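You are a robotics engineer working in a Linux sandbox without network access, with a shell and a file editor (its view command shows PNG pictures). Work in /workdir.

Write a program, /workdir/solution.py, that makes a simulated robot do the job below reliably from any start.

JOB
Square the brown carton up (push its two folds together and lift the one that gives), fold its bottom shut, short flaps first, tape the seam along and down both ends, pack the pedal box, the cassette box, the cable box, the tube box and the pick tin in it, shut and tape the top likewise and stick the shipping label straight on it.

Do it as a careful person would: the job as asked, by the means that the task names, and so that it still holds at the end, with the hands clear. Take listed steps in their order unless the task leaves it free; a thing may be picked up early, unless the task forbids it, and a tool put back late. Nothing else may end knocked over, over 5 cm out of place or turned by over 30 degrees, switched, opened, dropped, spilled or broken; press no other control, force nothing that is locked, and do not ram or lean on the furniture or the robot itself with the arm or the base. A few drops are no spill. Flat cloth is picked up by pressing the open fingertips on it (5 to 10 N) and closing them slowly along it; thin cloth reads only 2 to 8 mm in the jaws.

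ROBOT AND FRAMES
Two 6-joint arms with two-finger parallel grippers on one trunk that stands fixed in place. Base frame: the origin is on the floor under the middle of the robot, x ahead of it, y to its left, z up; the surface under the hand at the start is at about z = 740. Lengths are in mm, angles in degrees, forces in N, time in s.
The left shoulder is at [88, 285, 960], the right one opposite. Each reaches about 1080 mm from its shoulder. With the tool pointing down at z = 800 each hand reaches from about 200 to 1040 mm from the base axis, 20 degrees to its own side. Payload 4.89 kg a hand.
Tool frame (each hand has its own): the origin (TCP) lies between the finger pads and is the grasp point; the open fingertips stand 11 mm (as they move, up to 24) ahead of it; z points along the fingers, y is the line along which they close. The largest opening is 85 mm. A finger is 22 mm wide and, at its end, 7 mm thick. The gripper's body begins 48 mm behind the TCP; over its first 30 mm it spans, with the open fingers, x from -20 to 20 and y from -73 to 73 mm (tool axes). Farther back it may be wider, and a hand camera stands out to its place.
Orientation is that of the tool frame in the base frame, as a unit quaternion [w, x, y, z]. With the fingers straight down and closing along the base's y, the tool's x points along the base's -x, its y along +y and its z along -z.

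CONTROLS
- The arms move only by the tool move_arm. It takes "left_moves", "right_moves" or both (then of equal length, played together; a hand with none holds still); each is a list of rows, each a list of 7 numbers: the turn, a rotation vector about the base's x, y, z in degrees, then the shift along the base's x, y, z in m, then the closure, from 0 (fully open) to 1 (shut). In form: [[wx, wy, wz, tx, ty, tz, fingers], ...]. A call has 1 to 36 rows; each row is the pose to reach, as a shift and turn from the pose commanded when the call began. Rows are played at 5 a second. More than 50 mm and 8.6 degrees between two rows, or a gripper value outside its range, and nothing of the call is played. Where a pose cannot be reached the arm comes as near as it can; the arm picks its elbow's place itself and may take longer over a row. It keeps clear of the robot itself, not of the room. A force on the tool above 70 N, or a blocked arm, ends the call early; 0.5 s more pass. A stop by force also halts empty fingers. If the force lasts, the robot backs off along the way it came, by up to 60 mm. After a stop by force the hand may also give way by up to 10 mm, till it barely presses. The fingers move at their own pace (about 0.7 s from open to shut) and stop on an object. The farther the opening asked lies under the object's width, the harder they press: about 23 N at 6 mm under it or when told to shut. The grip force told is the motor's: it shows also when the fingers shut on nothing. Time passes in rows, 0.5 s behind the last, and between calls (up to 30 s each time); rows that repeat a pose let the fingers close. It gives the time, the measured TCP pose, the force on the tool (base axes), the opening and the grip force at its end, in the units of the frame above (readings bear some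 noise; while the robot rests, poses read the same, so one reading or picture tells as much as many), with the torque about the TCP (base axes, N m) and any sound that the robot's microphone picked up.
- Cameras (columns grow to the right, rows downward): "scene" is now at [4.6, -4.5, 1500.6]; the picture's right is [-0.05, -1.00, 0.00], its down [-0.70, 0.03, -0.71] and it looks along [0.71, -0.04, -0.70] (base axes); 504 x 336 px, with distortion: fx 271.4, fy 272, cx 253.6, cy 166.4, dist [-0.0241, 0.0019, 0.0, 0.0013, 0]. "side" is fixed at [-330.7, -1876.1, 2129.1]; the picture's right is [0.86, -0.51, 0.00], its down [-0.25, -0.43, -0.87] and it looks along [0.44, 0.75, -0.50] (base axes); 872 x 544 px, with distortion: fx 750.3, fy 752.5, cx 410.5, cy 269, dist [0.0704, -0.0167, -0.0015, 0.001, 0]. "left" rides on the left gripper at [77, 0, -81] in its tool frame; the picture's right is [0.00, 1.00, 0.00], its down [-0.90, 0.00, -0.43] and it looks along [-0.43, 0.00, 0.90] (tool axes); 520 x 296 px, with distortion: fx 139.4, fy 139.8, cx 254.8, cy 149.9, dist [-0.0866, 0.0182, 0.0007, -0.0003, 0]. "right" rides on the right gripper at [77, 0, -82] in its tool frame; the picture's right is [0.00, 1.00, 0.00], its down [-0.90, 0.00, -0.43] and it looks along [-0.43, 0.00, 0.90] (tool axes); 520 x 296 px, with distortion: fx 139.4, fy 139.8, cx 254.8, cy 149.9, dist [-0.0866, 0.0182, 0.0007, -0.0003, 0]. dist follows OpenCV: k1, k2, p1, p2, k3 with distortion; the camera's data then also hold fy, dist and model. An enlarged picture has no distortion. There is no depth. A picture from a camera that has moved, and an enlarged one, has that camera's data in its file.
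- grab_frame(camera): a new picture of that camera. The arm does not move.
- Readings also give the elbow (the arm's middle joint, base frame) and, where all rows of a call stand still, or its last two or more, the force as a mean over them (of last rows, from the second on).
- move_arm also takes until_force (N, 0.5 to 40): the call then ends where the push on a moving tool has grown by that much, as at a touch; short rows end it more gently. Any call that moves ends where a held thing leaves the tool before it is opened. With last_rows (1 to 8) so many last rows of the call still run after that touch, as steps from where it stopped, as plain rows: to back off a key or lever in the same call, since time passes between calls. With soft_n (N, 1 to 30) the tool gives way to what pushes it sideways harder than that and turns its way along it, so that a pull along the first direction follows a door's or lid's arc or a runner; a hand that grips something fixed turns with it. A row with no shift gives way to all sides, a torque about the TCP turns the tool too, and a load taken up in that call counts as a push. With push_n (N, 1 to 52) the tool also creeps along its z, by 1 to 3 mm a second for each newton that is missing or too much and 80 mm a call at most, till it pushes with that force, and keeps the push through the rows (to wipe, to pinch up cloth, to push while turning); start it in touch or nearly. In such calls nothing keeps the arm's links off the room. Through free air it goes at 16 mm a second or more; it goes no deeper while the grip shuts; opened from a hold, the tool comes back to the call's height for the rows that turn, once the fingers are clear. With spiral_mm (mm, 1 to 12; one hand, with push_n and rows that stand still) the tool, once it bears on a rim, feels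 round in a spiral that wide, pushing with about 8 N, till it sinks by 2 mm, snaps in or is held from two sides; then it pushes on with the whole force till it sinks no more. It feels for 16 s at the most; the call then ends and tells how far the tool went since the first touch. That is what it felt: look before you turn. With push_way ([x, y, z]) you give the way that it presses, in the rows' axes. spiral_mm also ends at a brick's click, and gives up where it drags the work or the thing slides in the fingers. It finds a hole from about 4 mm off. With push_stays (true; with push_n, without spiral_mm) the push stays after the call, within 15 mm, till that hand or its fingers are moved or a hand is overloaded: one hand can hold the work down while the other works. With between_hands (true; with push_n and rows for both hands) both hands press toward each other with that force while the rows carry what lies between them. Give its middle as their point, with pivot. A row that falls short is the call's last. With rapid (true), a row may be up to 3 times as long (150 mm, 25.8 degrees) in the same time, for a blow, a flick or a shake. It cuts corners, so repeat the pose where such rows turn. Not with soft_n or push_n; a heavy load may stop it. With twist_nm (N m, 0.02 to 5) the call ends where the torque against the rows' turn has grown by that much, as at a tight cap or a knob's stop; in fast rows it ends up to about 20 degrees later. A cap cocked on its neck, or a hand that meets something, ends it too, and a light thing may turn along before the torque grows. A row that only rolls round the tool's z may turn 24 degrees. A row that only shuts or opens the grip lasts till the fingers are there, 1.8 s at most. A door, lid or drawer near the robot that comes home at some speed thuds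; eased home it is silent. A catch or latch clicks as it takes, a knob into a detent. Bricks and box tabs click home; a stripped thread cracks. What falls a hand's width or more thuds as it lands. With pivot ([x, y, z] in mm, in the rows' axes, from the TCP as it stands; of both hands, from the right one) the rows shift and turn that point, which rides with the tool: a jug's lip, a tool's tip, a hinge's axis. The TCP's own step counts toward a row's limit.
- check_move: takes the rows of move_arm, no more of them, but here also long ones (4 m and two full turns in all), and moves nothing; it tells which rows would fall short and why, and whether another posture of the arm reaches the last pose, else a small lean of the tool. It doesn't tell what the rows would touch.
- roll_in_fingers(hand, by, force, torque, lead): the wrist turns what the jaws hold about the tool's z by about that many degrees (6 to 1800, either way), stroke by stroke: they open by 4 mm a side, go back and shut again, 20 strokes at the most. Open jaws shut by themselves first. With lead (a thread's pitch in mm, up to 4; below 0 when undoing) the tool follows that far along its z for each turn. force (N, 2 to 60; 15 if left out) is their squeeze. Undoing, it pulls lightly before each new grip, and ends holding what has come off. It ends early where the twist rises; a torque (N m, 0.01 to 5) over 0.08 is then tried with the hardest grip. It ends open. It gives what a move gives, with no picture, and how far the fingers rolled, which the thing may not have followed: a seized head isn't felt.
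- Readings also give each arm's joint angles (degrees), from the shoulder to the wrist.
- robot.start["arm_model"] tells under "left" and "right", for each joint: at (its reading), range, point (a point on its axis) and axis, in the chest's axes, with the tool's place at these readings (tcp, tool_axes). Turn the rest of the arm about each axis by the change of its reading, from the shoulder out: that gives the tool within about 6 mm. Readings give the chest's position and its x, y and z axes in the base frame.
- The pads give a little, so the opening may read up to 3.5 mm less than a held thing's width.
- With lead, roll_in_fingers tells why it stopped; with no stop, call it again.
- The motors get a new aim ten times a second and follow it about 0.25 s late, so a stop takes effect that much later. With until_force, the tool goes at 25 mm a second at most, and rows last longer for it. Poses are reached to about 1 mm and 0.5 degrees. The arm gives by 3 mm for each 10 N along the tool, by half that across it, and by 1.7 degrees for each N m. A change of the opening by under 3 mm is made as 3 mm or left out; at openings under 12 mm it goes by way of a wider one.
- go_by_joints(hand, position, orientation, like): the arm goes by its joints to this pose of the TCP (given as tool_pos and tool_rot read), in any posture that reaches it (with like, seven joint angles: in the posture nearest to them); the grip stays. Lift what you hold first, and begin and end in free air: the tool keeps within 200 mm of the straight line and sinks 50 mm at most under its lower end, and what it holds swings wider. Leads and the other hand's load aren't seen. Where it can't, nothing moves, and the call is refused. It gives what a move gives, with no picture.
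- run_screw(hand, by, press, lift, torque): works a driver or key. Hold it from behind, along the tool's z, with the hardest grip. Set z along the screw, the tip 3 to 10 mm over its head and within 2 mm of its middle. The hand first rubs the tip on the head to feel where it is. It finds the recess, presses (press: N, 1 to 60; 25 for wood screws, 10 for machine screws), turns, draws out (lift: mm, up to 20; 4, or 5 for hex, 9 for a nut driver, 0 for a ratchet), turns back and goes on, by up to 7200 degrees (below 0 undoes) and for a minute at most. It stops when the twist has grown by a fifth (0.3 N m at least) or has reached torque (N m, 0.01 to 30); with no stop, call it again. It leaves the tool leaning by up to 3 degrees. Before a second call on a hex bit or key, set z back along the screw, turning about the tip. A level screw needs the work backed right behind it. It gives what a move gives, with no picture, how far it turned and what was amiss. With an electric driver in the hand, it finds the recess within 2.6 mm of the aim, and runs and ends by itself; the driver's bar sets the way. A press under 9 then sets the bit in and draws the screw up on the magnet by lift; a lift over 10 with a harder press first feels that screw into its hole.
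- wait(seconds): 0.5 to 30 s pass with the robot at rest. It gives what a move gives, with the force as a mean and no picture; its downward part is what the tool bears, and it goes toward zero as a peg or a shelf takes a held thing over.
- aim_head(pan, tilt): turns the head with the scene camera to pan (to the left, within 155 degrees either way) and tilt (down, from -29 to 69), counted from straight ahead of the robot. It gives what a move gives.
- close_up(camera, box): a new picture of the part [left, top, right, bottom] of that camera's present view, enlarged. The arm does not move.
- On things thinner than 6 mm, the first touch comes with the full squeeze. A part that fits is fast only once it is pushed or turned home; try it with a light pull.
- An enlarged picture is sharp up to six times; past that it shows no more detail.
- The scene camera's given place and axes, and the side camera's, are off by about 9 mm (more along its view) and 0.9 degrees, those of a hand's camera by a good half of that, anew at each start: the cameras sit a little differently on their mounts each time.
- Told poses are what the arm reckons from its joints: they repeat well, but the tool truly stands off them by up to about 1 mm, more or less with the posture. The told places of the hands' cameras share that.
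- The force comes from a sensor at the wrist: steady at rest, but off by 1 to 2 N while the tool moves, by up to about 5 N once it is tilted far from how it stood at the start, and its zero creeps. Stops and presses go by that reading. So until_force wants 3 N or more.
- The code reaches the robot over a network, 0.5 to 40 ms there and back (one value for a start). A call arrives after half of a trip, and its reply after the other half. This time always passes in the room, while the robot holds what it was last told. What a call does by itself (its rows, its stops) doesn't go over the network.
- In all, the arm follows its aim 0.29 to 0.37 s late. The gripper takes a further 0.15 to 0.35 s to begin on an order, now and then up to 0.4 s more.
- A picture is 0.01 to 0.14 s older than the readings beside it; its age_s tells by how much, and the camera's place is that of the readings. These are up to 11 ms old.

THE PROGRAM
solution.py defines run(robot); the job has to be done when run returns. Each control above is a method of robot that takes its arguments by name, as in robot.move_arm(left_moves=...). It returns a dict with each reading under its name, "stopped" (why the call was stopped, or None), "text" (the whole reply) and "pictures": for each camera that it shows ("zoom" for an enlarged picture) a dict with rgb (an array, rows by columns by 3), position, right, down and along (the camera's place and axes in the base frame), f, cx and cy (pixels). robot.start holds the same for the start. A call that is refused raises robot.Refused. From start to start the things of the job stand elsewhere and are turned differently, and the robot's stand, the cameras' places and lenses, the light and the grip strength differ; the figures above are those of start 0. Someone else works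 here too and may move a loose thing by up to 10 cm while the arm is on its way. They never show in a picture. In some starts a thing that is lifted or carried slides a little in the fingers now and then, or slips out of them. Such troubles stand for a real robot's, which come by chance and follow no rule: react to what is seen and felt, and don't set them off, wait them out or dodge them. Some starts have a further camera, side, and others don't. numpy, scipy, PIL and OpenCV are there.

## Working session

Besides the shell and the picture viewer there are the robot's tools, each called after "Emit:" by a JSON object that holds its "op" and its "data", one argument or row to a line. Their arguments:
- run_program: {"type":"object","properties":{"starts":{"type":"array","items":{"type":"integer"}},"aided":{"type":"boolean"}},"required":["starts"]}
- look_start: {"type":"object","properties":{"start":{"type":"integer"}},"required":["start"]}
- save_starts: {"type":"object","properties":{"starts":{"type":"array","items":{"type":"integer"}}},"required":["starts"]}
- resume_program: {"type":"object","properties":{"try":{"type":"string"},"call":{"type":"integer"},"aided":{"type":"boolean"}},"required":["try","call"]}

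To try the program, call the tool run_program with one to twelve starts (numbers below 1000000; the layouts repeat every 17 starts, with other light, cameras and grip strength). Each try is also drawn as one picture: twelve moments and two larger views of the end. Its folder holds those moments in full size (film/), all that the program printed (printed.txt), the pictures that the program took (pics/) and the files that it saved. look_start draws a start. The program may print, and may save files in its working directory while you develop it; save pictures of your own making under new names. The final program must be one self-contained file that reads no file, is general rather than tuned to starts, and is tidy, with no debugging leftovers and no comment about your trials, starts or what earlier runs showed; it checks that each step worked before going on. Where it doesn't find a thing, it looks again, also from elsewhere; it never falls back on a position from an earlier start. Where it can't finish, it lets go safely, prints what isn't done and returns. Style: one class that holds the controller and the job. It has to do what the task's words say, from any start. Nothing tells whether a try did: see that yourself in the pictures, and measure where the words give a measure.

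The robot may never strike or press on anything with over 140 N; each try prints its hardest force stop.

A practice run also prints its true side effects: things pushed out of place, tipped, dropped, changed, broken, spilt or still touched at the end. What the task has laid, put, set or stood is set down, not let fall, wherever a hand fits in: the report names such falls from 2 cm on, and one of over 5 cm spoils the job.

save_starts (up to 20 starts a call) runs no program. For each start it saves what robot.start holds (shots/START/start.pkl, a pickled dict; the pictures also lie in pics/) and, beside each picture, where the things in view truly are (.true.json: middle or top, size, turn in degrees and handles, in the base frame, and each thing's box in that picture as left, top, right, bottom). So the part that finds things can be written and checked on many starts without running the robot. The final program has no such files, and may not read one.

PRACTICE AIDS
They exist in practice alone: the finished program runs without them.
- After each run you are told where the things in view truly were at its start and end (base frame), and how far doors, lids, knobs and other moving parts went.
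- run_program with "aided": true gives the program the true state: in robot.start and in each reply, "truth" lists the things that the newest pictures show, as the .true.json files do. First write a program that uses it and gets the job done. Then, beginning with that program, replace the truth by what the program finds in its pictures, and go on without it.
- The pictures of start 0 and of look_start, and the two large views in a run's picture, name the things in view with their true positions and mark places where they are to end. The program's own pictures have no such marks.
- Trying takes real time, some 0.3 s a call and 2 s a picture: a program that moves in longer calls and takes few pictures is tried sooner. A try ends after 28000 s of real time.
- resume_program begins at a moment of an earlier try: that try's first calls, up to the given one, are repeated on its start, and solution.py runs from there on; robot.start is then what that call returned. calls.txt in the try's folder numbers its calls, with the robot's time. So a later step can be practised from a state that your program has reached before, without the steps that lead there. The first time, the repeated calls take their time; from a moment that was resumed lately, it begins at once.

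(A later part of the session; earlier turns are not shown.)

```bash
cd /workdir && cat src/3_job.py
```

```text
    # --------------------------------------------------------------------------- squaring it up

    def plan_spots(self):
        """Where there is room to square the carton up, and where to work on it afterwards."""
        room, tall_room, edge = self.map_table()
        rim = outline(FLAT_HALF_WIDTH, FLAT_HALF_LENGTH, 20)
        ends = np.array([Y, -Y])

        def squaring_cost(state):
            place = Place(vec(*state[:2], 0), state[2])
            folds = at(place, ends * FLAT_HALF_LENGTH)
            walls = at(place, ends * HALF_LENGTH + vec(-30, 0, 0))
            return (10 * cramped(room(at(place, rim)), 12) + cramped(room(folds), 35) + cramped(tall_room(folds), 75)
                    + cramped(tall_room(walls), 90) + 5 * cramped(folds[:, 0], edge + 70)
                    + 5 * cramped(state[0], edge + 95) + np.sum(((state - vec(705, 0, 0)) / vec(7, 9, 2)) ** 2))

        def working_cost(state):
            middle = vec(*state, 0)
            walls = np.vstack([at(Place(middle, yaw), ends * HALF_LENGTH) for yaw in (0, 25, WORK_YAW)])
            return (cramped(room(middle), 155) + cramped(tall_room(walls), 80) + cramped(state[0], edge + 100)
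                    + np.sum(((state - vec(705, -15)) / vec(4, 3)) ** 2))

        squaring = min(product(range(660, 781, 10), range(-100, 101, 10), range(-20, 21, 5)),
                       key=lambda state: squaring_cost(vec(*state)))
        working = min(product(range(670, 741, 5), range(-50, 41, 5)), key=lambda state: working_cost(vec(*state)))
        return Place(vec(*squaring[:2], 0), squaring[2]), vec(*working), lambda place: (
            20 * cramped(room(at(place, rim)), 12) + cramped(place.p[0], edge + 100))

    def slide_flat_carton(self, goal, crowding):
        """Slide and turn the flat carton under two fingertips, stroke by stroke."""
        for _ in range(7):
            place = self.find(FLAT)
            if distance(place, goal) < 15 and abs(wrap(place.yaw - goal.yaw)) < 5:
                return
            stroke = sliding_route(place, goal, crowding)[:8]
            skew = (stroke[-1].yaw + place.yaw) / 2

            def on_top(spot, hand, height):
                point = at(Place(spot.p, spot.yaw - skew), (0, 105 * SIDE[hand], height))
                return touching(point, -Z, rot(X, -15 * SIDE[hand]) @ down())

            self.move(**{hand: [Pose(reachable(hand, on_top(place, hand, 200).p), opening=SHUT),
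                                on_top(place, hand, 45), Pose()] for hand in SIDE})
            seen = self.glance(FLAT)
            if not seen or same_place(seen, place):
                unloaded = {hand: self.force(hand) for hand in SIDE}
                self.move(**{hand: [on_top(place, hand, 10), Pose()] for hand in SIDE}, step=12)
                heights = {hand: 10 - self.bear(hand, -Z, 7, unloaded[hand], 2.5, 6) for hand in SIDE}
                self.move(**{hand: [on_top(spot, hand, heights[hand]) for spot in stroke] for hand in SIDE}, step=15)
                self.move(**{hand: [self.off(hand, Z * 60)] for hand in SIDE})
            self.park(LEFT, RIGHT)
        raise RuntimeError("the flat carton does not slide into place")

    def push_folds(self, flat, firmness):
        """Push the folds together until the right one rises, and follow it up."""
        self.move(frame=flat, step=20, **{hand: [on_fold(hand, FLAT_HALF_LENGTH + 10, 8)] for hand in SIDE})
        self.move([on_fold(LEFT, FLAT_HALF_LENGTH + gap, 4) for gap in (10, -2)],
                  [on_fold(RIGHT, FLAT_HALF_LENGTH + gap, 7) for gap in (10, -2)], flat, step=4)
        left, right = [], []
        for angle, squeeze in ((8, 4 + firmness), (16, 8 + firmness), (26, 4), (35, 2), (45, 1.5), (55, 1), (65, 0),
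                               (75, 0), (90, 0)):
            y, lean = FLAT_HALF_LENGTH - 74 * (1 - cos(angle)) - squeeze, np.interp(angle, (45, 85), (15, 40))
            left.append(on_fold(LEFT, y, 4 + 14 * (sin(lean) - sin(15)), lean))
            right.append(on_fold(RIGHT, y, 2 + 148 * sin(angle), np.interp(angle, (35, 90), (15, 60))))
        self.move(left, right, flat, step=10)

    def take_by_end_walls(self, flat):
        """Change to a hold on both end walls without letting the carton fold up again."""
        self.hold = Hold(*flat.p[:2], flat.yaw, LYING, -60, 115)
        outward = rot(Z, flat.yaw) @ Y
        self.go(LEFT, self.off(LEFT, outward * 15 + Z * 40), step=20)
        self.go(LEFT, shifted(on_end_wall(LEFT, LYING, -60, 136), Z * 10)._replace(opening=SHUT),
                on_end_wall(LEFT, LYING, -60, 124), on_end_wall(LEFT, LYING, -60, 115), frame=flat, step=20)
        middle, high = vec(0, -116, LYING), Z * 60
        first, upright = on_fold(RIGHT, 0, 0, 60), on_end_wall(RIGHT, LYING, 0, 0)
        corner = rot(Y, -60) @ X * 42
        way = [touching(middle + high, Y, between(first, upright, share).R) for share in np.linspace(0, 1, 13)]
        way += [touching(middle + high + (corner - high) * share, Y, rot(Y, -60 * share) @ upright.R)
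                for share in np.linspace(0, 1, 9)[1:]]
        way += [touching(middle + corner * (1 - share), Y, rot(Y, -60) @ upright.R, OPEN * share)
                for share in np.linspace(0, 1, 7)[1:]]
        self.go(RIGHT, *way, frame=flat, step=8, turn=8.5)
        self.carry(gap=110)

    def hold_poses(self, hold):
        frame = Place(vec(hold.x, hold.y, 0), hold.yaw)
        return {hand: placed(frame, on_end_wall(hand, hold.level, hold.pitch, hold.gap)) for hand in SIDE}

    def carry(self, step=20, **changes):
        """Move the hands as one pair on the carton's end walls."""
        start, self.hold = vec(*self.hold), self.hold._replace(**changes)
        turn = np.abs(vec(*self.hold) - start)[[2, 4]].sum()
        holds = np.linspace(start, self.hold, int(turn / 7.5) + 2)[1:]
        poses = [self.hold_poses(Hold(*hold)) for hold in holds]
        self.move(**{hand: [pair[hand] for pair in poses] for hand in SIDE}, step=step)

    def squeeze(self):
        """The force with which the hands press the carton between them."""
        return (self.force(LEFT) - self.force(RIGHT)) @ rot(Z, self.hold.yaw) @ Y / 2

    def seize(self, pitch):
        """With the hands beside the end walls: pitch them and take hold."""
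        self.carry(pitch=pitch, gap=140)
        idle = self.squeeze()
        self.carry(gap=110)
        if self.squeeze() - idle < 3:
            raise RuntimeError("the carton is not between the hands")

    def set_down(self, level):
        self.carry(level=level + 8)
        self.carry(level=level, step=4)
        self.carry(gap=120, step=6)
        self.carry(gap=140)

    def tip_over(self, level, x, y):
        """Turn the held carton by a quarter in the air, its near side upward."""
        self.carry(level=level)
        self.carry(x=x, y=y, yaw=0, pitch=30)

    def swing_to_work(self, level):
        """Turn the standing carton to the heading at which it is worked on."""
        self.seize(-20)
        self.carry(level=level + 6)
        self.carry(yaw=WORK_YAW)
        self.set_down(level)
        self.places[CARTON] = Place(vec(self.hold.x, self.hold.y, 0), WORK_YAW)
        self.height, self.hold = level + HINGE + 2, None

    def overfold(self, angle):
        """Shear the held carton past square, so that its creases spring back to square."""
        shears = np.linspace(0, angle, 9)
        poses, axes = self.hold_poses(self.hold), rot(Z, self.hold.yaw)
        self.move(step=12, **{hand: [shifted(poses[hand], axes @ vec(sin(shear), cos(shear) - 1, 0) * 110 * SIDE[hand])
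                                     for shear in (*shears[1:], *shears[-2::-1])] for hand in SIDE})

    def square_up(self):
        """From the flat carton to a square one that stands bottom up."""
        for firmness in (0, 2, 3):
            goal, self.work_spot, crowding = self.plan_spots()
            self.slide_flat_carton(goal, crowding)
            flat = self.approach(FLAT, lambda place: self.move(frame=place, **{
                hand: [on_fold(hand, FLAT_HALF_LENGTH + 10, z) for z in (150, 60, 60)] for hand in SIDE}), LEFT, RIGHT)
            self.push_folds(flat, firmness)
            self.take_by_end_walls(flat)
            if self.is_square(flat):
                break
            self.carry(gap=190, step=8)
            self.hold = None
            self.park(LEFT, RIGHT)
        else:
            raise RuntimeError("the carton does not open")
        self.tip_over(157, *self.work_spot)
        self.overfold(52)
        self.set_down(BOTTOM_UP)
        self.swing_to_work(BOTTOM_UP)

    def is_square(self, flat):
        lying = shifted(flat, Z * LYING)
        size = (2 * FLAT_HALF_WIDTH, 2 * HALF_LENGTH, 2 * HALF_WIDTH)
        found = spot_box(self.look(SCENE, lying.p, 560), lying, size, 12, 3)
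        self.note("square", found.place.p - lying.p, found.place.yaw - flat.yaw, found.fit, self.squeeze())
        return found.fit > 0.35 and self.squeeze() > 2

    def turn_upright(self):
        """Two quarter turns, from bottom up to bottom down."""
        def hover(place):
            self.hold = Hold(*place.p[:2], place.yaw, BOTTOM_UP + 130, -60, 140)
            self.move(**{hand: [pose] for hand, pose in self.hold_poses(self.hold).items()})

        place = self.approach(CARTON, hover, LEFT, RIGHT)
        self.carry(x=place.p[0], y=place.p[1], yaw=place.yaw, level=BOTTOM_UP, step=40)
        for over, level in ((157, LYING), (110, UPRIGHT + 2)):
            self.seize(-60)
            self.tip_over(over, *self.work_spot)
            self.set_down(level)
        self.swing_to_work(UPRIGHT + 2)
        self.height -= 2
        self.park(LEFT, RIGHT)
        self.find(CARTON)

    # ---------------------------------------------------------------------------------- the flaps

    def fold_short_flaps(self, frame, hinge):
        """Crease both short flaps, then hold them shut: the right hand lies across one, the left presses the other."""
        def creasing(hand, angle, back=0.0, up=0.0):
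            side = -SIDE[hand]
            lean = 40 if hand == LEFT else np.interp(angle, (0, 60), (0, 10))
            point, inward = on_flap(vec(0, 110 * side, hinge), Y * side, angle, 62)
            return touching(point + vec(0, back * side, up) + inward * angle / 45, inward,
                            rot(X, -lean * side) @ down(-90 * side), 40)

        def across(angle, lean, up=0.0):
            point, _ = on_flap(vec(33, 110, hinge), Y, angle, 63)
            return tips_at(point + vec(0, 2 * cos(angle), up), rot(X, -lean) @ down(180), OPEN, (0, -46))

        def pressing(angle, back=0.0, up=0.0):
            point, inward = on_flap(vec(-6, -110, hinge), -Y, angle, 58)
            return touching(point + vec(0, -back, up) + inward * angle / 30, inward, rot(X, 55) @ down(90))

        self.move(frame=frame, **{hand: [creasing(hand, 0, 22), creasing(hand, 0, 10)] for hand in SIDE})
        self.move(frame=frame, step=15, **{hand: [creasing(hand, angle) for angle in range(0, 101, 10)] for hand in SIDE})
        easing = {hand: [creasing(hand, angle) for angle in (80, 60, 40)] + [creasing(hand, 30, 10, 25)] for hand in SIDE}
        self.move(easing[LEFT] + [pressing(35, 10, 35), pressing(35)],
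                  easing[RIGHT] + [across(35, 0, 35), across(35, 0)], frame, step=30)
        angles = range(40, 91, 10)
        self.move([pressing(angle) for angle in (*angles, 99)],
                  [across(angle, min(14, 0.7 * (angle - 35))) for angle in (*angles, 94)]
                  + [across(94 + 3 * share, 14 - 14 * share) for share in (0.25, 0.5, 0.75, 1)], frame, step=15)

    def fold_long_flaps(self, frame, hinge, splayed):
        """Fold the far long flap with the left hand, then the near one with the right. False if one jams."""
        def on_far(angle, y=-42.0, back=0.0):
            point, inward = on_flap(vec(-74, y, hinge + CARD), -X, angle, np.interp(angle, (0, 30), (68, 62)))
            return touching(point - X * back + inward * angle / 30, inward, rot(Y, -25) @ rot(X, 30) @ down(90))

        def on_near(angle, back=0.0, up=0.0):
            point, _ = on_flap(vec(74, 30, hinge + CARD), X, angle, np.interp(angle, (0, 60), (65, 56)))
            return tips_at(point + vec(back - 18, 0, up), rot(X, -25) @ down(-90), 36, (11, 0))

        along = rot(Z, frame.yaw) @ Y
        self.go(LEFT, self.off(LEFT, Z * 35 - along * 45), self.off(LEFT, Z * 40 - along * 90),
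                *(placed(frame, pose) for pose in (on_far(0, -160, 30), on_far(0, back=25), on_far(0, back=5))))
        angles = (0, 5, 10, 15, *range(20, 91, 10))
        if not self.move([placed(frame, on_far(angle)) for angle in angles],
                         [self.off(RIGHT, -Z * np.interp(angle, (0, 40), (0, 6))) for angle in angles],
                         step=15, until_force=14):
            return False
        self.note("long1")
        self.move([self.off(LEFT, -Z * 7)], [self.off(RIGHT, Z * 100), placed(frame, on_near(-splayed, 12, 50)),
                                            placed(frame, on_near(-splayed, 12))])
        self.note("B presses")
        return self.go(RIGHT, *(on_near(angle) for angle in (*range(-splayed, 91, 10), 94)),
                       frame=frame, step=15, until_force=15)

    def shut(self, level, splayed):
        """Fold the upper flaps shut, the short ones first; the left hand is left holding them."""
        def hover(place):
            self.move(frame=place, left=[Pose(vec(0, 190, level + 190), rot(X, -40) @ down(-90), 40)],
                      right=[Pose(vec(0, -170, level + 190), down(90), 40)])

        for _ in range(3):
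            self.height = level + HINGE + 2
            place = self.approach(CARTON, hover, LEFT, RIGHT)
            from_behind = Place(place.p, place.yaw + 180)
            self.fold_short_flaps(from_behind, level + HINGE)
            self.note("short flaps")
            if self.fold_long_flaps(from_behind, level + HINGE, splayed):
                self.note("long2")
                self.height = level + LID
                axes = rot(Z, place.yaw)
                self.go(LEFT, self.off(LEFT, axes @ vec(0, 10, 25)), placed(place, on_seam(self.height, 17)), step=20)
                unloaded = self.force(LEFT)
                self.go(LEFT, on_seam(self.height, -3), frame=place, step=10)
                self.go(RIGHT, self.off(RIGHT, axes @ vec(0, -15, 30)), self.off(RIGHT, axes @ vec(-150, -40, 70)))
                self.go(RIGHT, Pose(vec(600, -420, TRAVEL), down(90)))
                self.note("held", unloaded - self.force(LEFT))
                self.note("held", self.bear(LEFT, -Z, 15, unloaded, 2.0, 6), unloaded - self.force(LEFT))
                if self.glance(CARTON):
                    return
            self.park(LEFT, RIGHT)
        raise RuntimeError("the flaps do not go shut")

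    def splay_near_flap(self):
        """Bend the near long flap outward, out of the packing hand's way, while the far one is held."""
        def astride(hand, angle=0.0, up=0.0, opening=30.0):
            side, swing = SIDE[hand], rot(Y, SIDE[hand] * angle)
            hinge = vec(74 * side, 35 * side, UPRIGHT + HINGE + CARD)
            return Pose(hinge + swing @ vec(2 * side, 0, 69 + up), swing @ down(-90 * side), opening)

        place = self.approach(CARTON, lambda seen: self.move(
            frame=seen, **{hand: [astride(hand, up=90), astride(hand, up=55)] for hand in SIDE}), LEFT, RIGHT)
        self.move([astride(LEFT)], [astride(RIGHT)], place, step=20)
        self.grip(SHUT, LEFT, RIGHT)
        self.go(RIGHT, *(astride(RIGHT, angle, 0, SHUT) for angle in (*np.linspace(0, 75, 11), 66, 56, 47, 38)), frame=place)
        self.grip(30, RIGHT)
        self.go(RIGHT, astride(RIGHT, 38, 65), frame=place)
        self.grip(30, LEFT)
        self.go(LEFT, astride(LEFT, up=65), frame=place)
        self.park(LEFT, RIGHT)

    # ------------------------------------------------------------------------------------- taping

    def turn_gun(self, goal_of):
        """Slide the tape gun round on the table, from where it is found to the place that follows from that."""
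        def upright(place, up=0.0):
            return placed(place, Pose(vec(25, 0, 2 + up), down()))

        place = self.approach(GUN, lambda seen: self.go(
            RIGHT, upright(seen, 230)._replace(opening=45), upright(seen, 90), Pose()), RIGHT)
        self.go(RIGHT, upright(place), step=20)
        self.grip(8, RIGHT)
        self.places[GUN] = goal_of(place)
        self.go(RIGHT, upright(self.places[GUN]), step=12, turn=4)
        self.grip(45, RIGHT)
        self.go(RIGHT, self.off(RIGHT, Z * 230))

    def within_wrist_range(self, gun):
        """The gun's place, turned as far as the wrist needs it for the taping grip."""
        for turn in range(0, -91, -3):
            place = Place(at(gun, X * 180) - rot(Z, gun.yaw + turn) @ X * 180, gun.yaw + turn)
            grip = placed(place, gun_grip()._replace(opening=OPEN))
            way = [Pose(grip.p + Z * 200, down(90), OPEN), grip._replace(R=grip.R @ rot(Z, -2.5))]
            if "fall short" not in self.call("check_move", right_moves=self.rows(RIGHT, way))["text"]:
                return Place(place.p, gun.yaw + turn - 3) if turn else gun
        raise RuntimeError("the tape gun is out of reach")

    def take_gun(self):
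        """Grip the tape gun and lift it."""
        def hover(place):
            while self.within_wrist_range(place) is not place:
                self.turn_gun(self.within_wrist_range)
                place = self.find(GUN)
            grip = placed(place, gun_grip())
            self.go(RIGHT, Pose(grip.p + Z * 220, down(90), 45), shifted(grip, Z * 110), Pose())

        grip = placed(self.approach(GUN, hover, RIGHT), gun_grip())
        self.go(RIGHT, shifted(grip, Z * 45))
        self.go(RIGHT, grip, step=15)
        self.grip(8, RIGHT)
        if not 12 < self.pose(RIGHT).opening < 28:
            raise RuntimeError("the tape gun's handle is not in the fingers")
        self.loads[RIGHT] = GUN
        self.go(RIGHT, self.off(RIGHT, Z * 70), step=15)
        self.go(RIGHT, self.off(RIGHT, Z * 110))
        return gun_grip()

    def put_gun_back(self):
        grip = placed(self.places[GUN], gun_grip())
        self.go(RIGHT, self.off(RIGHT, Z * 130), Pose(grip.p + Z * 300), shifted(grip, Z * 200), shifted(grip, Z * 25))
        self.go(RIGHT, shifted(grip, -Z * 10), step=5, until_force=4)
        self.let_go(RIGHT, 50)
        self.go(RIGHT, shifted(grip, Z * 110), Pose(grip.p + Z * 220, down(90)))
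        self.park(RIGHT)

    def tidy_gun(self):
        if not same_place(self.find(GUN), self.gun_home):
            self.turn_gun(lambda _: self.gun_home)
            self.park(RIGHT)

    def run_tape(self, grip):
        """One strip: up the far end wall, along the seam and down the near end wall, where it is cut."""
        place, top = self.places[CARTON], self.height
        along = rot(Z, place.yaw) @ Y

        def roll(*way, **options):
            return self.go(RIGHT, *(with_roller_at(grip, y, top + z, lean) for y, z, lean in way), frame=place, **options)

        roll((-165, 40, -5), (-165, -20, -5), (-145, -53, -5), step=30, turn=6)
        unloaded = self.force(RIGHT)
        roll((-124, -53, -5), step=6)
        place = shifted(place, along * (self.bear(RIGHT, along, 6.5, unloaded, 0.6, 12) - 2))
        self.note("far wall", (unloaded - self.force(RIGHT)) @ rot(Z, place.yaw), (place.p - self.places[CARTON].p) @ along)
        roll((-122, -4, -5), step=10)
        roll((-127, 2, -5), (-126, 11, -5), (-118, 19, -5), (-105, 19, -5), (-105, 19, -5), step=6)
        unloaded = self.force(RIGHT)
        roll((-105, 12, -5), step=4)
        grip = shifted(grip, X * self.bear(RIGHT, -Z, 7, unloaded, 2.5, 12))
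        self.note("top", (unloaded - self.force(RIGHT)) @ rot(Z, place.yaw), grip.p)
        done = roll((-20, 12, 0), step=10, until_force=8)
        self.note("mid", done, (unloaded - self.force(RIGHT)) @ rot(Z, place.yaw))
        self.go(LEFT, self.off(LEFT, Z * 20 + along * 10), placed(place, beside_seam(top, 22)))
        idle = self.force(LEFT)
        self.go(LEFT, beside_seam(top, -5), frame=place, step=6)
        self.note("side hold", self.bear(LEFT, -Z, 15, idle, 2.0, 6), idle - self.force(LEFT))
        done = roll((60, 10.5, 25), (104, 9, 42), step=12)
        self.note("end", done, (unloaded - self.force(RIGHT)) @ rot(Z, place.yaw))
        roll((114, 12, 46), (124, 11, 52), (133, 6, 58), (133, -6, 58), step=6)
        unloaded = self.force(RIGHT)
        roll((124, -8, 58), step=6)
        place = shifted(place, -along * (self.bear(RIGHT, -along, 7, unloaded, 0.8, 14) - 2))
        self.note("near wall", (unloaded - self.force(RIGHT)) @ rot(Z, place.yaw), (place.p - self.places[CARTON].p) @ along)
        roll((122, -51, 58), step=6)
        self.note("down", (unloaded - self.force(RIGHT)) @ rot(Z, place.yaw))
        roll((122, -51, 50), turn=3)
        self.heard = ""
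        for lean in range(47, 31, -3):
            roll((122, -51, lean), turn=1.5)
            if "snap" in self.heard:
                break
        else:
            raise RuntimeError("the tape does not tear off")
        self.note("cut", lean, (unloaded - self.force(RIGHT)) @ rot(Z, place.yaw))
        roll((150, -48, lean + 3), step=10)
        self.go(LEFT, self.off(LEFT, vec(30, 60, 60)))
        self.park(LEFT)

    def tape(self):
        self.run_tape(self.take_gun())
        self.put_gun_back()
        place = self.find(CARTON)
        self.note("tape", tape_cover(self.look(SCENE, place.p + Z * self.height / 2, 480), place, self.height))

    # ------------------------------------------------------------------------------------ packing

    def pick(self, item):
        _, width, height = item.size

        def over(place, up):
            return tips_at(place.p + Z * (height / 2 - item.depth + up), down(wrap(place.yaw, 180)), width)._replace(
                opening=width + 16)

        def hover(place):
            self.go(LEFT, over(place, 0)._replace(p=reachable(LEFT, vec(*place.p[:2], 220))),
                    over(place, item.depth + 60), Pose())

        place = self.approach(item.name, hover, LEFT)
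        self.go(LEFT, over(place, item.depth + 8))
        if not self.go(LEFT, over(place, 0), step=10, until_force=8):
            return False
        self.grip(width - 8, LEFT)
        self.loads[LEFT] = item.name
        self.go(LEFT, self.off(LEFT, Z * 20), step=10)
        return abs(self.pose(LEFT).opening - width) < 5

    def stow(self, item, carton):
        _, width, height = item.size
        R = rot(X, item.lean) @ down()
        low_edge = np.sign(item.lean) * width / 2
        goal = tips_at(vec(6 if item.lean else 12, item.along - low_edge, item.on) - R @ vec(0, -low_edge, height - item.depth),
                       R, width)._replace(opening=None)
        entry = shifted(goal, R[:, 2] * (275 - goal.p[2]) / R[2, 2])
        self.go(LEFT, self.off(LEFT, Z * 80), Pose(reachable(LEFT, vec(*self.aim[LEFT].p[:2], 275))), placed(carton, entry))
        self.go(LEFT, shifted(goal, -R[:, 2] * 25), frame=carton, step=30)
        self.go(LEFT, shifted(goal, -Z * 6), frame=carton, step=8, until_force=4)
        self.note(item.name, self.pose(LEFT).p - placed(carton, goal).p)
        self.let_go(LEFT, width + 8)
        self.go(LEFT, shifted(goal, -R[:, 2] * 40), frame=carton, step=10)
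        self.go(LEFT, entry, frame=carton)
        self.park(LEFT)

    def pack(self):
        self.splay_near_flap()
        for item in ITEMS:
            for _ in range(5):
                try:
                    if self.pick(item):
                        self.stow(item, self.glance(CARTON) or self.places[CARTON])
                        break
                except LookupError as slip:
                    print(slip)
                self.let_go(LEFT, item.size[1] + 16)
                self.park(LEFT)
            else:
                raise RuntimeError(f"the {item.name} cannot be picked up")

    # ---------------------------------------------------------------------------------- the label

    def take_label(self):
        """Pinch the label where it stands out over the feeder's edge, and lift it off."""
        def pinch(back=0.0, up=0.0):
            R = pinching(0, 25)
            return tips_at(vec(-65, 0, 2 + up) - R[:, 2] * back, R)._replace(opening=24)

        def hover(place):
            self.go(RIGHT, Pose(reachable(RIGHT, at(place, (-140, 0, 220))), down(place.yaw - 90), 24),
                    placed(place, pinch(60, 60)), Pose())

        place = self.approach(LABEL, hover, RIGHT)
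        self.go(RIGHT, pinch(45), frame=place)
        self.go(RIGHT, pinch(), frame=place, step=10)
        self.grip(SHUT, RIGHT)
        self.go(RIGHT, self.off(RIGHT, rot(Z, place.yaw) @ vec(-17, 0, 170)), step=8)

    def stick_label(self):
        """Let the label's far end touch, lay the rest down over it, let go and dab it on."""
        self.take_label()
        carton, top, R = self.find(CARTON), self.height + 2, pinching(90, 45)

        def laying(y, height, opening=SHUT):
            return tips_at(vec(-36, y, top + height), R)._replace(opening=opening)

        def dabbing(y, height):
            return tips_at(vec(-36, y, top + height), rot(X, -15) @ down(-90))

        self.go(RIGHT, Pose(vec(650, -400, TRAVEL), pinching(50, 45)), Pose(vec(700, -200, TRAVEL), pinching(100, 45)),
                placed(carton, laying(25, 160)), step=25, turn=5)
        self.go(RIGHT, laying(25, 123), *(laying(80 - 136 * cos(angle), 136 * sin(angle)) for angle in (50, 35, 20, 5)),
                frame=carton, step=8)
        self.go(LEFT, dabbing(50, 100), dabbing(50, 15), frame=carton)
        unloaded = self.force(LEFT)
        self.go(LEFT, dabbing(50, -2), frame=carton, step=5)
        depth = -2 - self.bear(LEFT, -Z, 8, unloaded, 2.0, 6)
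        self.go(RIGHT, *[laying(-56, 14, 12)] * 4, laying(-90, 18, 12), frame=carton, step=5)
        self.go(RIGHT, laying(-120, 80, 12), frame=carton)
        self.go(RIGHT, Pose(vec(700, -300, TRAVEL), pinching(100, 45)))
        self.park(RIGHT)
        for y in (68, 25, 0, -25, -48, -68):
            self.go(LEFT, self.off(LEFT, Z * 14), placed(carton, dabbing(y, 12)))
            self.go(LEFT, dabbing(y, depth), Pose(), frame=carton, step=6)
        self.park(LEFT)
        carton = self.find(CARTON)
        found = spot_block(self.look(SCENE, carton.p + Z * top, 420), "white", [LABEL_SIZE], self.height)
        self.note("label", found and ((found.place.p - carton.p) @ rot(Z, carton.yaw), wrap(found.place.yaw - carton.yaw - 90, 180), found.fit))

    # ------------------------------------------------------------------------------------ the job

    def note(self, *values):
        pass

    def steps(self):
        return [("look the table over", self.survey),
                ("square the carton up", self.square_up),
                ("fold the bottom shut", lambda: self.shut(BOTTOM_UP, 0)),
                ("tape the bottom", self.tape),
                ("turn the carton upright", self.turn_upright),
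                ("pack the five things", self.pack),
                ("fold the top shut", lambda: self.shut(UPRIGHT, 40)),
                ("tape the top", self.tape),
                ("put the tape gun back", self.tidy_gun),
                ("stick the label on", self.stick_label)]
```

```bash
cd /workdir && cat dev.py tools/off.py tools/build.sh solution.py; cat kin.py; ls runs/058_start0 | head -20; tail -40 runs/058_start0/printed.txt
```

```text
import time, pickle, traceback
import packer
from packer import *
np.set_printoptions(precision=1, suppress=True, linewidth=220)
def fmt(v):
    if isinstance(v,(float,np.floating)): return f'{v:.2f}' if abs(v)<2 else f'{v:.1f}'
    if isinstance(v,Place): return f'({v.p[0]:.0f},{v.p[1]:.0f},{v.yaw:.1f})'
    if isinstance(v,(tuple,list)): return '('+' '.join(fmt(x) for x in v)+')'
    return str(v)
class Dev(CartonPacker):
    verbose=True
    def __init__(s, robot):
        s.T={}; s.n=0; s.t0=time.time(); s.collect(robot.start); s.fmax=0; super().__init__(robot)
    def collect(s,r):
        for t in r.get('truth') or []: s.T[t['name'].replace('brown carton ','')]=dict(t,stamp=s.n)
    def call(s,control,**a):
        s.n+=1; r=super().call(control,**a); s.collect(r)
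        if r.get('stopped') and 'by as much as was asked' not in r['stopped']: print(f'[{s.n}] STOP',r['stopped'][:150])
        if control=='move_arm' and 'short' in r['text']: print(f'[{s.n}] SHORT',[l[:200] for l in r['text'].split('\n') if 'short' in l])
        h=[l for l in r['text'].split('\n') if 'heard' in l and 'rip' not in l]
        if h: print(f'[{s.n}]',h[0][:80])
        return r
    def note(s,*a):
        if s.verbose: print(f"[{s.n}] t={s.state['t']:.0f}",*map(fmt,a))
    def log(s,*a): print(f"[{s.n}] t={s.state['t']:.0f}",*map(fmt,a))
    def true(s,k,key='centre'): return vec(*s.T[k][key])-Z*s.table
    def true_flat(s):
        t=s.T['inside']; return Place(vec(*t['top'][:2],0)+rot(Z,t['yaw']+90)@vec(45,-75,0),t['yaw']+90)
    def true_gun(s):
        t=s.T['red tape gun']; return Place(vec(*t['handles'][0])-Z*s.table,t['yaw'])
    def glance(s,name,*a,**k):
        sight=s.sights[name]; fits=[]
        def spy(view,p):
            f=sight.spot(view,p); fits.append(f); return f
        s.sights[name]=sight._replace(spot=spy)
        try: r=super().glance(name,*a,**k)
        finally: s.sights[name]=sight
        if r is None or (name in s.watch): s.log('see' if r else 'MISS',name,*([fits[-1].place,fits[-1].fit] if fits[-1] else []))
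        return r
    watch=()
    def play(s,first=0,last=99):
        for k,(name,step) in enumerate(s.steps()):
            if first<=k<=last:
                try: step()
                except Exception:
                    print(traceback.format_exc()[-700:]); return False
                s.log('DONE',k,name,f'real {time.time()-s.t0:.0f}',*([s.wall()] if s.T else []))
                pickle.dump({a:getattr(s,a,None) for a in KEEP},open(f'state{k}.pkl','wb'))
        return True
    def push_folds(s,flat,*a):
        if s.T: s.log('flat err',err(flat,s.true_flat()))
        return super().push_folds(flat,*a)
    def wall(s):
        k=max(('left wall','right wall','back wall'),key=lambda k:s.T.get(k,{'stamp':-1})['stamp']); t=s.T.get(k)
        return t and ('wall',t['now'] if k!='back wall' else 180-t['now'])
    def restore(s,run,k):
        for a,v in pickle.load(open(f'/workdir/runs/{run}/state{k}.pkl','rb')).items(): setattr(s,a,v)
KEEP='table aim lenses gains mounts places height hold work_spot gun_home'.split()
def err(a,b,period=360): return f"({(a.p-b.p)[0]:.1f},{(a.p-b.p)[1]:.1f},{wrap(a.yaw-b.yaw,period):.1f})"
import sys,json,pickle,glob,os; sys.path[:0]=['/workdir','/workdir/tools']
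from packer import *
import packer
from mont import mont
np.set_printoptions(precision=1,suppress=True,linewidth=200)
def rundir(r): return glob.glob(f'/workdir/runs/{r}*')[0]
def state(r,k=0): return pickle.load(open(f'{rundir(r)}/state{k}.pkl','rb'))
def load(r,n,cam=SCENE,st=None):
    st=st or state(r); f=glob.glob(f'{rundir(r)}/pics/{int(n):03d}_*.png')[0]; j=json.load(open(f[:-4]+'.json'))
    rgb=cv2.imread(f)[...,::-1].astype(np.float32)*st['gains'].get(cam,1)
    v=View(rgb.astype(np.float32),vec(*j['position'])-Z*st['table'],np.column_stack([j[a] for a in('right','down','along')]),j['f'],vec(j['cx'],j['cy']))
    return remounted(v,st['mounts'][cam])
def bgr(v): return np.ascontiguousarray(v.rgb.clip(0,255).astype(np.uint8)[...,::-1])
def dots(im,v,pts,c=(0,255,0)):
    for p in project(v,np.reshape(pts,(-1,3))): cv2.circle(im,(int(p[0]*8),int(p[1]*8)),6,c,-1,cv2.LINE_AA,3)
    return im
def show(ims,cols=3,w=490):
    if os.path.exists('/workdir/tmp/m.png'): os.remove('/workdir/tmp/m.png')
    mont([cv2.resize(i,(w,int(i.shape[0]*w/i.shape[1])),interpolation=cv2.INTER_AREA) for i in ims],'/workdir/tmp/m.png',cols)
#!/bin/bash
cd /workdir && cat src/*.py > packer.py && python3 -c "import packer"
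import sys; sys.path.insert(0,'/workdir')
from dev import *
def run(robot):
    s=Dev(robot); s.restore('057_start0',4); s.play(5)
from lib import *
M=pickle.load(open('/workdir/shots/0/start.pkl','rb'))['arm_model']; J=[0,1,3,4,5,6]
class Arm:
    def __init__(s,h):
        m=M[h]; s.at=V(*m['at'])[J]; s.rng=np.array(m['range'])[J]; s.pt=np.array(m['point'])[J]+Z*960; s.ax=np.array([unit(m['axis'][j]) for j in J])
        s.tcp=V(*m['tcp'])+Z*960; s.R0=np.array(m['tool_axes']).T
    def fk(s,q):
        R=np.eye(3); t=np.zeros(3); P=[]; A=[]
        Rs=Rot.from_rotvec(s.ax*np.radians(q-s.at)[:,None]).as_matrix()
        for i in range(6):
            P.append(R@s.pt[i]+t); A.append(R@s.ax[i]); t=t+R@(s.pt[i]-Rs[i]@s.pt[i]); R=R@Rs[i]
        return R@s.tcp+t,R@s.R0,np.array(P),np.array(A)
    def ik(s,p,R,q):
        q=V(*q)
        for it in range(40):
            p0,R0,P,A=s.fk(q); e=np.r_[(p-p0)/300,Rot.from_matrix(R@R0.T).as_rotvec()]
            if np.linalg.norm(e)<1e-3: break
            Jm=np.vstack([np.cross(A,p0-P).T/300,A.T]); d=np.linalg.solve(Jm.T@Jm+1e-4*np.eye(6),Jm.T@e)
            q=q+np.degrees(d*min(1,0.3/np.abs(d).max()))
        return q,np.linalg.norm(e)*300
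    def follow(s,poses,q=None):
        q=s.at.copy() if q is None else q; out=[]
        for p,R,*_ in poses:
            p0,R0,_,_=s.fk(q); d=Rot.from_matrix(R@R0.T).as_rotvec(); n=int(max(1,np.linalg.norm(p-p0)/80,np.degrees(np.linalg.norm(d))/15))
            for k in range(1,n+1): q,e=s.ik(p0+(p-p0)*k/n,Rot.from_rotvec(d*k/n).as_matrix()@R0,q)
            out.append((q,e,np.minimum(q-s.rng[:,0],s.rng[:,1]-q)))
        return out
ARM={h:Arm(h) for h in (L,Rr)}
def show(h,poses,q=None,tag=''):
    for (q,e,m),po in zip(ARM[h].follow(poses,q),poses):
        P=ARM[h].fk(q)[2]
        print(tag,h[0],po[0].round(0),'q',q.round(0),f'err {e:.0f} margin {m.min():.0f}(j{m.argmin()+1})','w1',P[3].round(0),'w2',P[4].round(0),'w3',P[5].round(0))
    return q
class Fake:
    """kinematics-only stand-in for the robot"""
    Refused=Exception; gapmin=15
    def __init__(s,poses=None):
        s.q={h:ARM[h].at.copy() for h in ARM}; s.pose={h:ARM[h].fk(s.q[h])[:2] for h in ARM}; s.t=0; s.n=0; s.g={L:0,Rr:0}
        for h,ps in (poses or {}).items(): s.q[h]=ARM[h].follow(ps)[-1][0]; s.pose[h]=ps[-1][:2]
        s.start=s.reply()
    def reply(s):
        r=dict(t=round(s.t,1),stopped=None,text='',pictures={'zoom':None})
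        for h in ARM: r.update({h+'_tool_pos':list(s.pose[h][0]),h+'_tool_rot':R2q(s.pose[h][1]),h+'_wrist_force':[0,0,0],h+'_wrist_torque':[0,0,0],h+'_grip_width':85*(1-s.g[h]),h+'_grip_force':0,h+'_joint angles':list(np.insert(s.q[h],2,0))})
        return r
    def move_arm(s,**a):
        s.n+=1; o=f'call {s.n}'; trace={L:[],Rr:[]}
        for h in ARM:
            rows=a.get(h+'_moves')
            if not rows: continue
            p0,R0=s.pose[h]; lo=np.full(6,999.); err=0; low=999
            for r in rows:
                p=p0+V(*r[3:6])*1000; R=Rot.from_rotvec(np.radians(r[:3])).as_matrix()@R0
                s.q[h],e=ARM[h].ik(p,R,s.q[h]); err=max(err,e); s.q[h][2]=max(s.q[h][2],3)
                lo=np.minimum(lo,np.minimum(s.q[h]-ARM[h].rng[:,0],ARM[h].rng[:,1]-s.q[h])); low=min(low,ARM[h].fk(s.q[h])[2][3:,2].min())
                lo[4]=min(lo[4],abs(s.q[h][4])); trace[h].append(s.q[h].copy())
            s.pose[h]=p,R; s.g[h]=rows[-1][6]; n=len(rows)
            if lo.min()<20 or err>1 or low<830: o+=f' | {h[0]} j{lo.argmin()+1} margin {lo.min():.0f} err {err:.0f} low {low:.0f} at {p.round()}'
        s.t+=n/5+.5
        if trace[L] or trace[Rr]:
            m=min(gap(caps(L,trace[L][i] if trace[L] else s.q[L]),caps(Rr,trace[Rr][i] if trace[Rr] else s.q[Rr]))+(i,) for i in range(n))
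            big=min(gap(caps(L,trace[L][i] if trace[L] else s.q[L])[:3],caps(Rr,trace[Rr][i] if trace[Rr] else s.q[Rr]))[0] for i in range(n))
            if m[0]<s.gapmin or big<45: o+=f' | gap {m[0]:.0f} parts {m[1:]} arm {big:.0f}'
        if '|' in o: print('   FAKE',o)
        return s.reply()
    def wait(s,**a): return s.reply()
    def close_up(s,**a): return s.reply()
def fake(poses=None):
    import collections
    b=B(Fake(poses)); b.T=collections.defaultdict(lambda:dict(now=90,stamp=-99,top=[0,0,0])); b.zoom_at=lambda *a,**k:None; b.carton=lambda *a:None; b.st=lambda t='',*a:print(t); return b
def caps(h,q):
    p,R,P,A=ARM[h].fk(q); e1=P[2]+A[2]*np.dot(P[1]-P[2],A[2]); z=R[:,2]; w3=p-z*242; w=unit(w3-P[4]); v=unit(P[4]-P[3])
    return [(P[1],e1,55),(e1,P[2],58),(P[2],P[3],42),(P[3]-v*15,P[4],42),(P[4]-w*15,w3,42),(w3-z*15,p-z*100,42),(p-z*60+R[:,1]*48,p-z*60-R[:,1]*48,22),(p-z*40,p+z*12,14),(p+R@V(80,0,-100),p+R@V(40,0,-120),18)]
def segd(a,b,c,d):
    t=np.linspace(0,1,9)[:,None]; P=a+(b-a)*t; u=d-c; s=np.clip((P-c)@u/(u@u+1e-9),0,1)
    return np.linalg.norm(P-(c+s[:,None]*u),axis=1).min()
def gap(A,Bc): return min((segd(a,b,c,d)-r-s,i,j) for i,(a,b,r) in enumerate(A) for j,(c,d,s) in enumerate(Bc))
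calls.txt
film
film.png
pics
printed.txt
solution.py
state5.pkl
state6.pkl
[124] t=523 DONE 6 fold the top shut real 233 (wall 87.6)
[143] t=538 MISS tape gun (665,-265,-10.2) 0.69
[159] t=557 MISS tape gun (665,-253,-16.5) 0.70
[322] t=683 MISS tape gun (765,-181,-75.0) 0.67
[340] t=702 MISS tape gun (768,-181,-75.6) 0.68
[358] t=720 MISS tape gun (771,-182,-76.2) 0.68
[376] t=739 MISS tape gun (774,-181,-76.9) 0.67
[394] t=758 MISS tape gun (778,-182,-77.9) 0.67
[405] t=774 MISS tape gun (780,-183,-78.6) 0.69
[414] t=777 MISS tape gun (780,-182,-78.6) 0.67
[430] t=793 MISS tape gun (784,-183,-79.4) 0.69
[434] t=795 MISS tape gun (784,-182,-79.4) 0.67
[450] t=812 MISS tape gun (787,-181,-79.9) 0.69
[454] t=814 MISS tape gun (787,-181,-79.9) 0.66
[472] t=833 MISS tape gun (790,-182,-80.7) 0.66
[490] t=851 MISS tape gun (796,-182,-82.0) 0.65
[501] t=868 MISS tape gun (801,-183,-84.0) 0.68
[508] t=868 MISS tape gun (801,-182,-83.5) 0.68
[510] t=868 MISS tape gun (801,-182,-83.7) 0.69
[512] t=868 MISS tape gun (802,-183,-83.7) 0.68
[514] t=868 MISS tape gun (802,-182,-83.7) 0.69
[515] t=868 MISS tape gun
y: step()
         ~~~~^^
  File "/workdir/packer.py", line 1197, in tape
    self.run_tape(self.take_gun())
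                  ~~~~~~~~~~~~~^^
  File "/workdir/packer.py", line 1125, in take_gun
    grip = placed(self.approach(GUN, hover, RIGHT), gun_grip())
                  ~~~~~~~~~~~~~^^^^^^^^^^^^^^^^^^^
  File "/workdir/packer.py", line 718, in approach
    hover(place)
    ~~~~~^^^^^^^
  File "/workdir/packer.py", line 1119, in hover
    while self.within_wrist_range(place) is not place:
          ~~~~~~~~~~~~~~~~~~~~~~~^^^^^^^
  File "/workdir/packer.py", line 1114, in within_wrist_range
    raise RuntimeError("the tape gun is out of reach")
RuntimeError: the tape gun is out of reach
```

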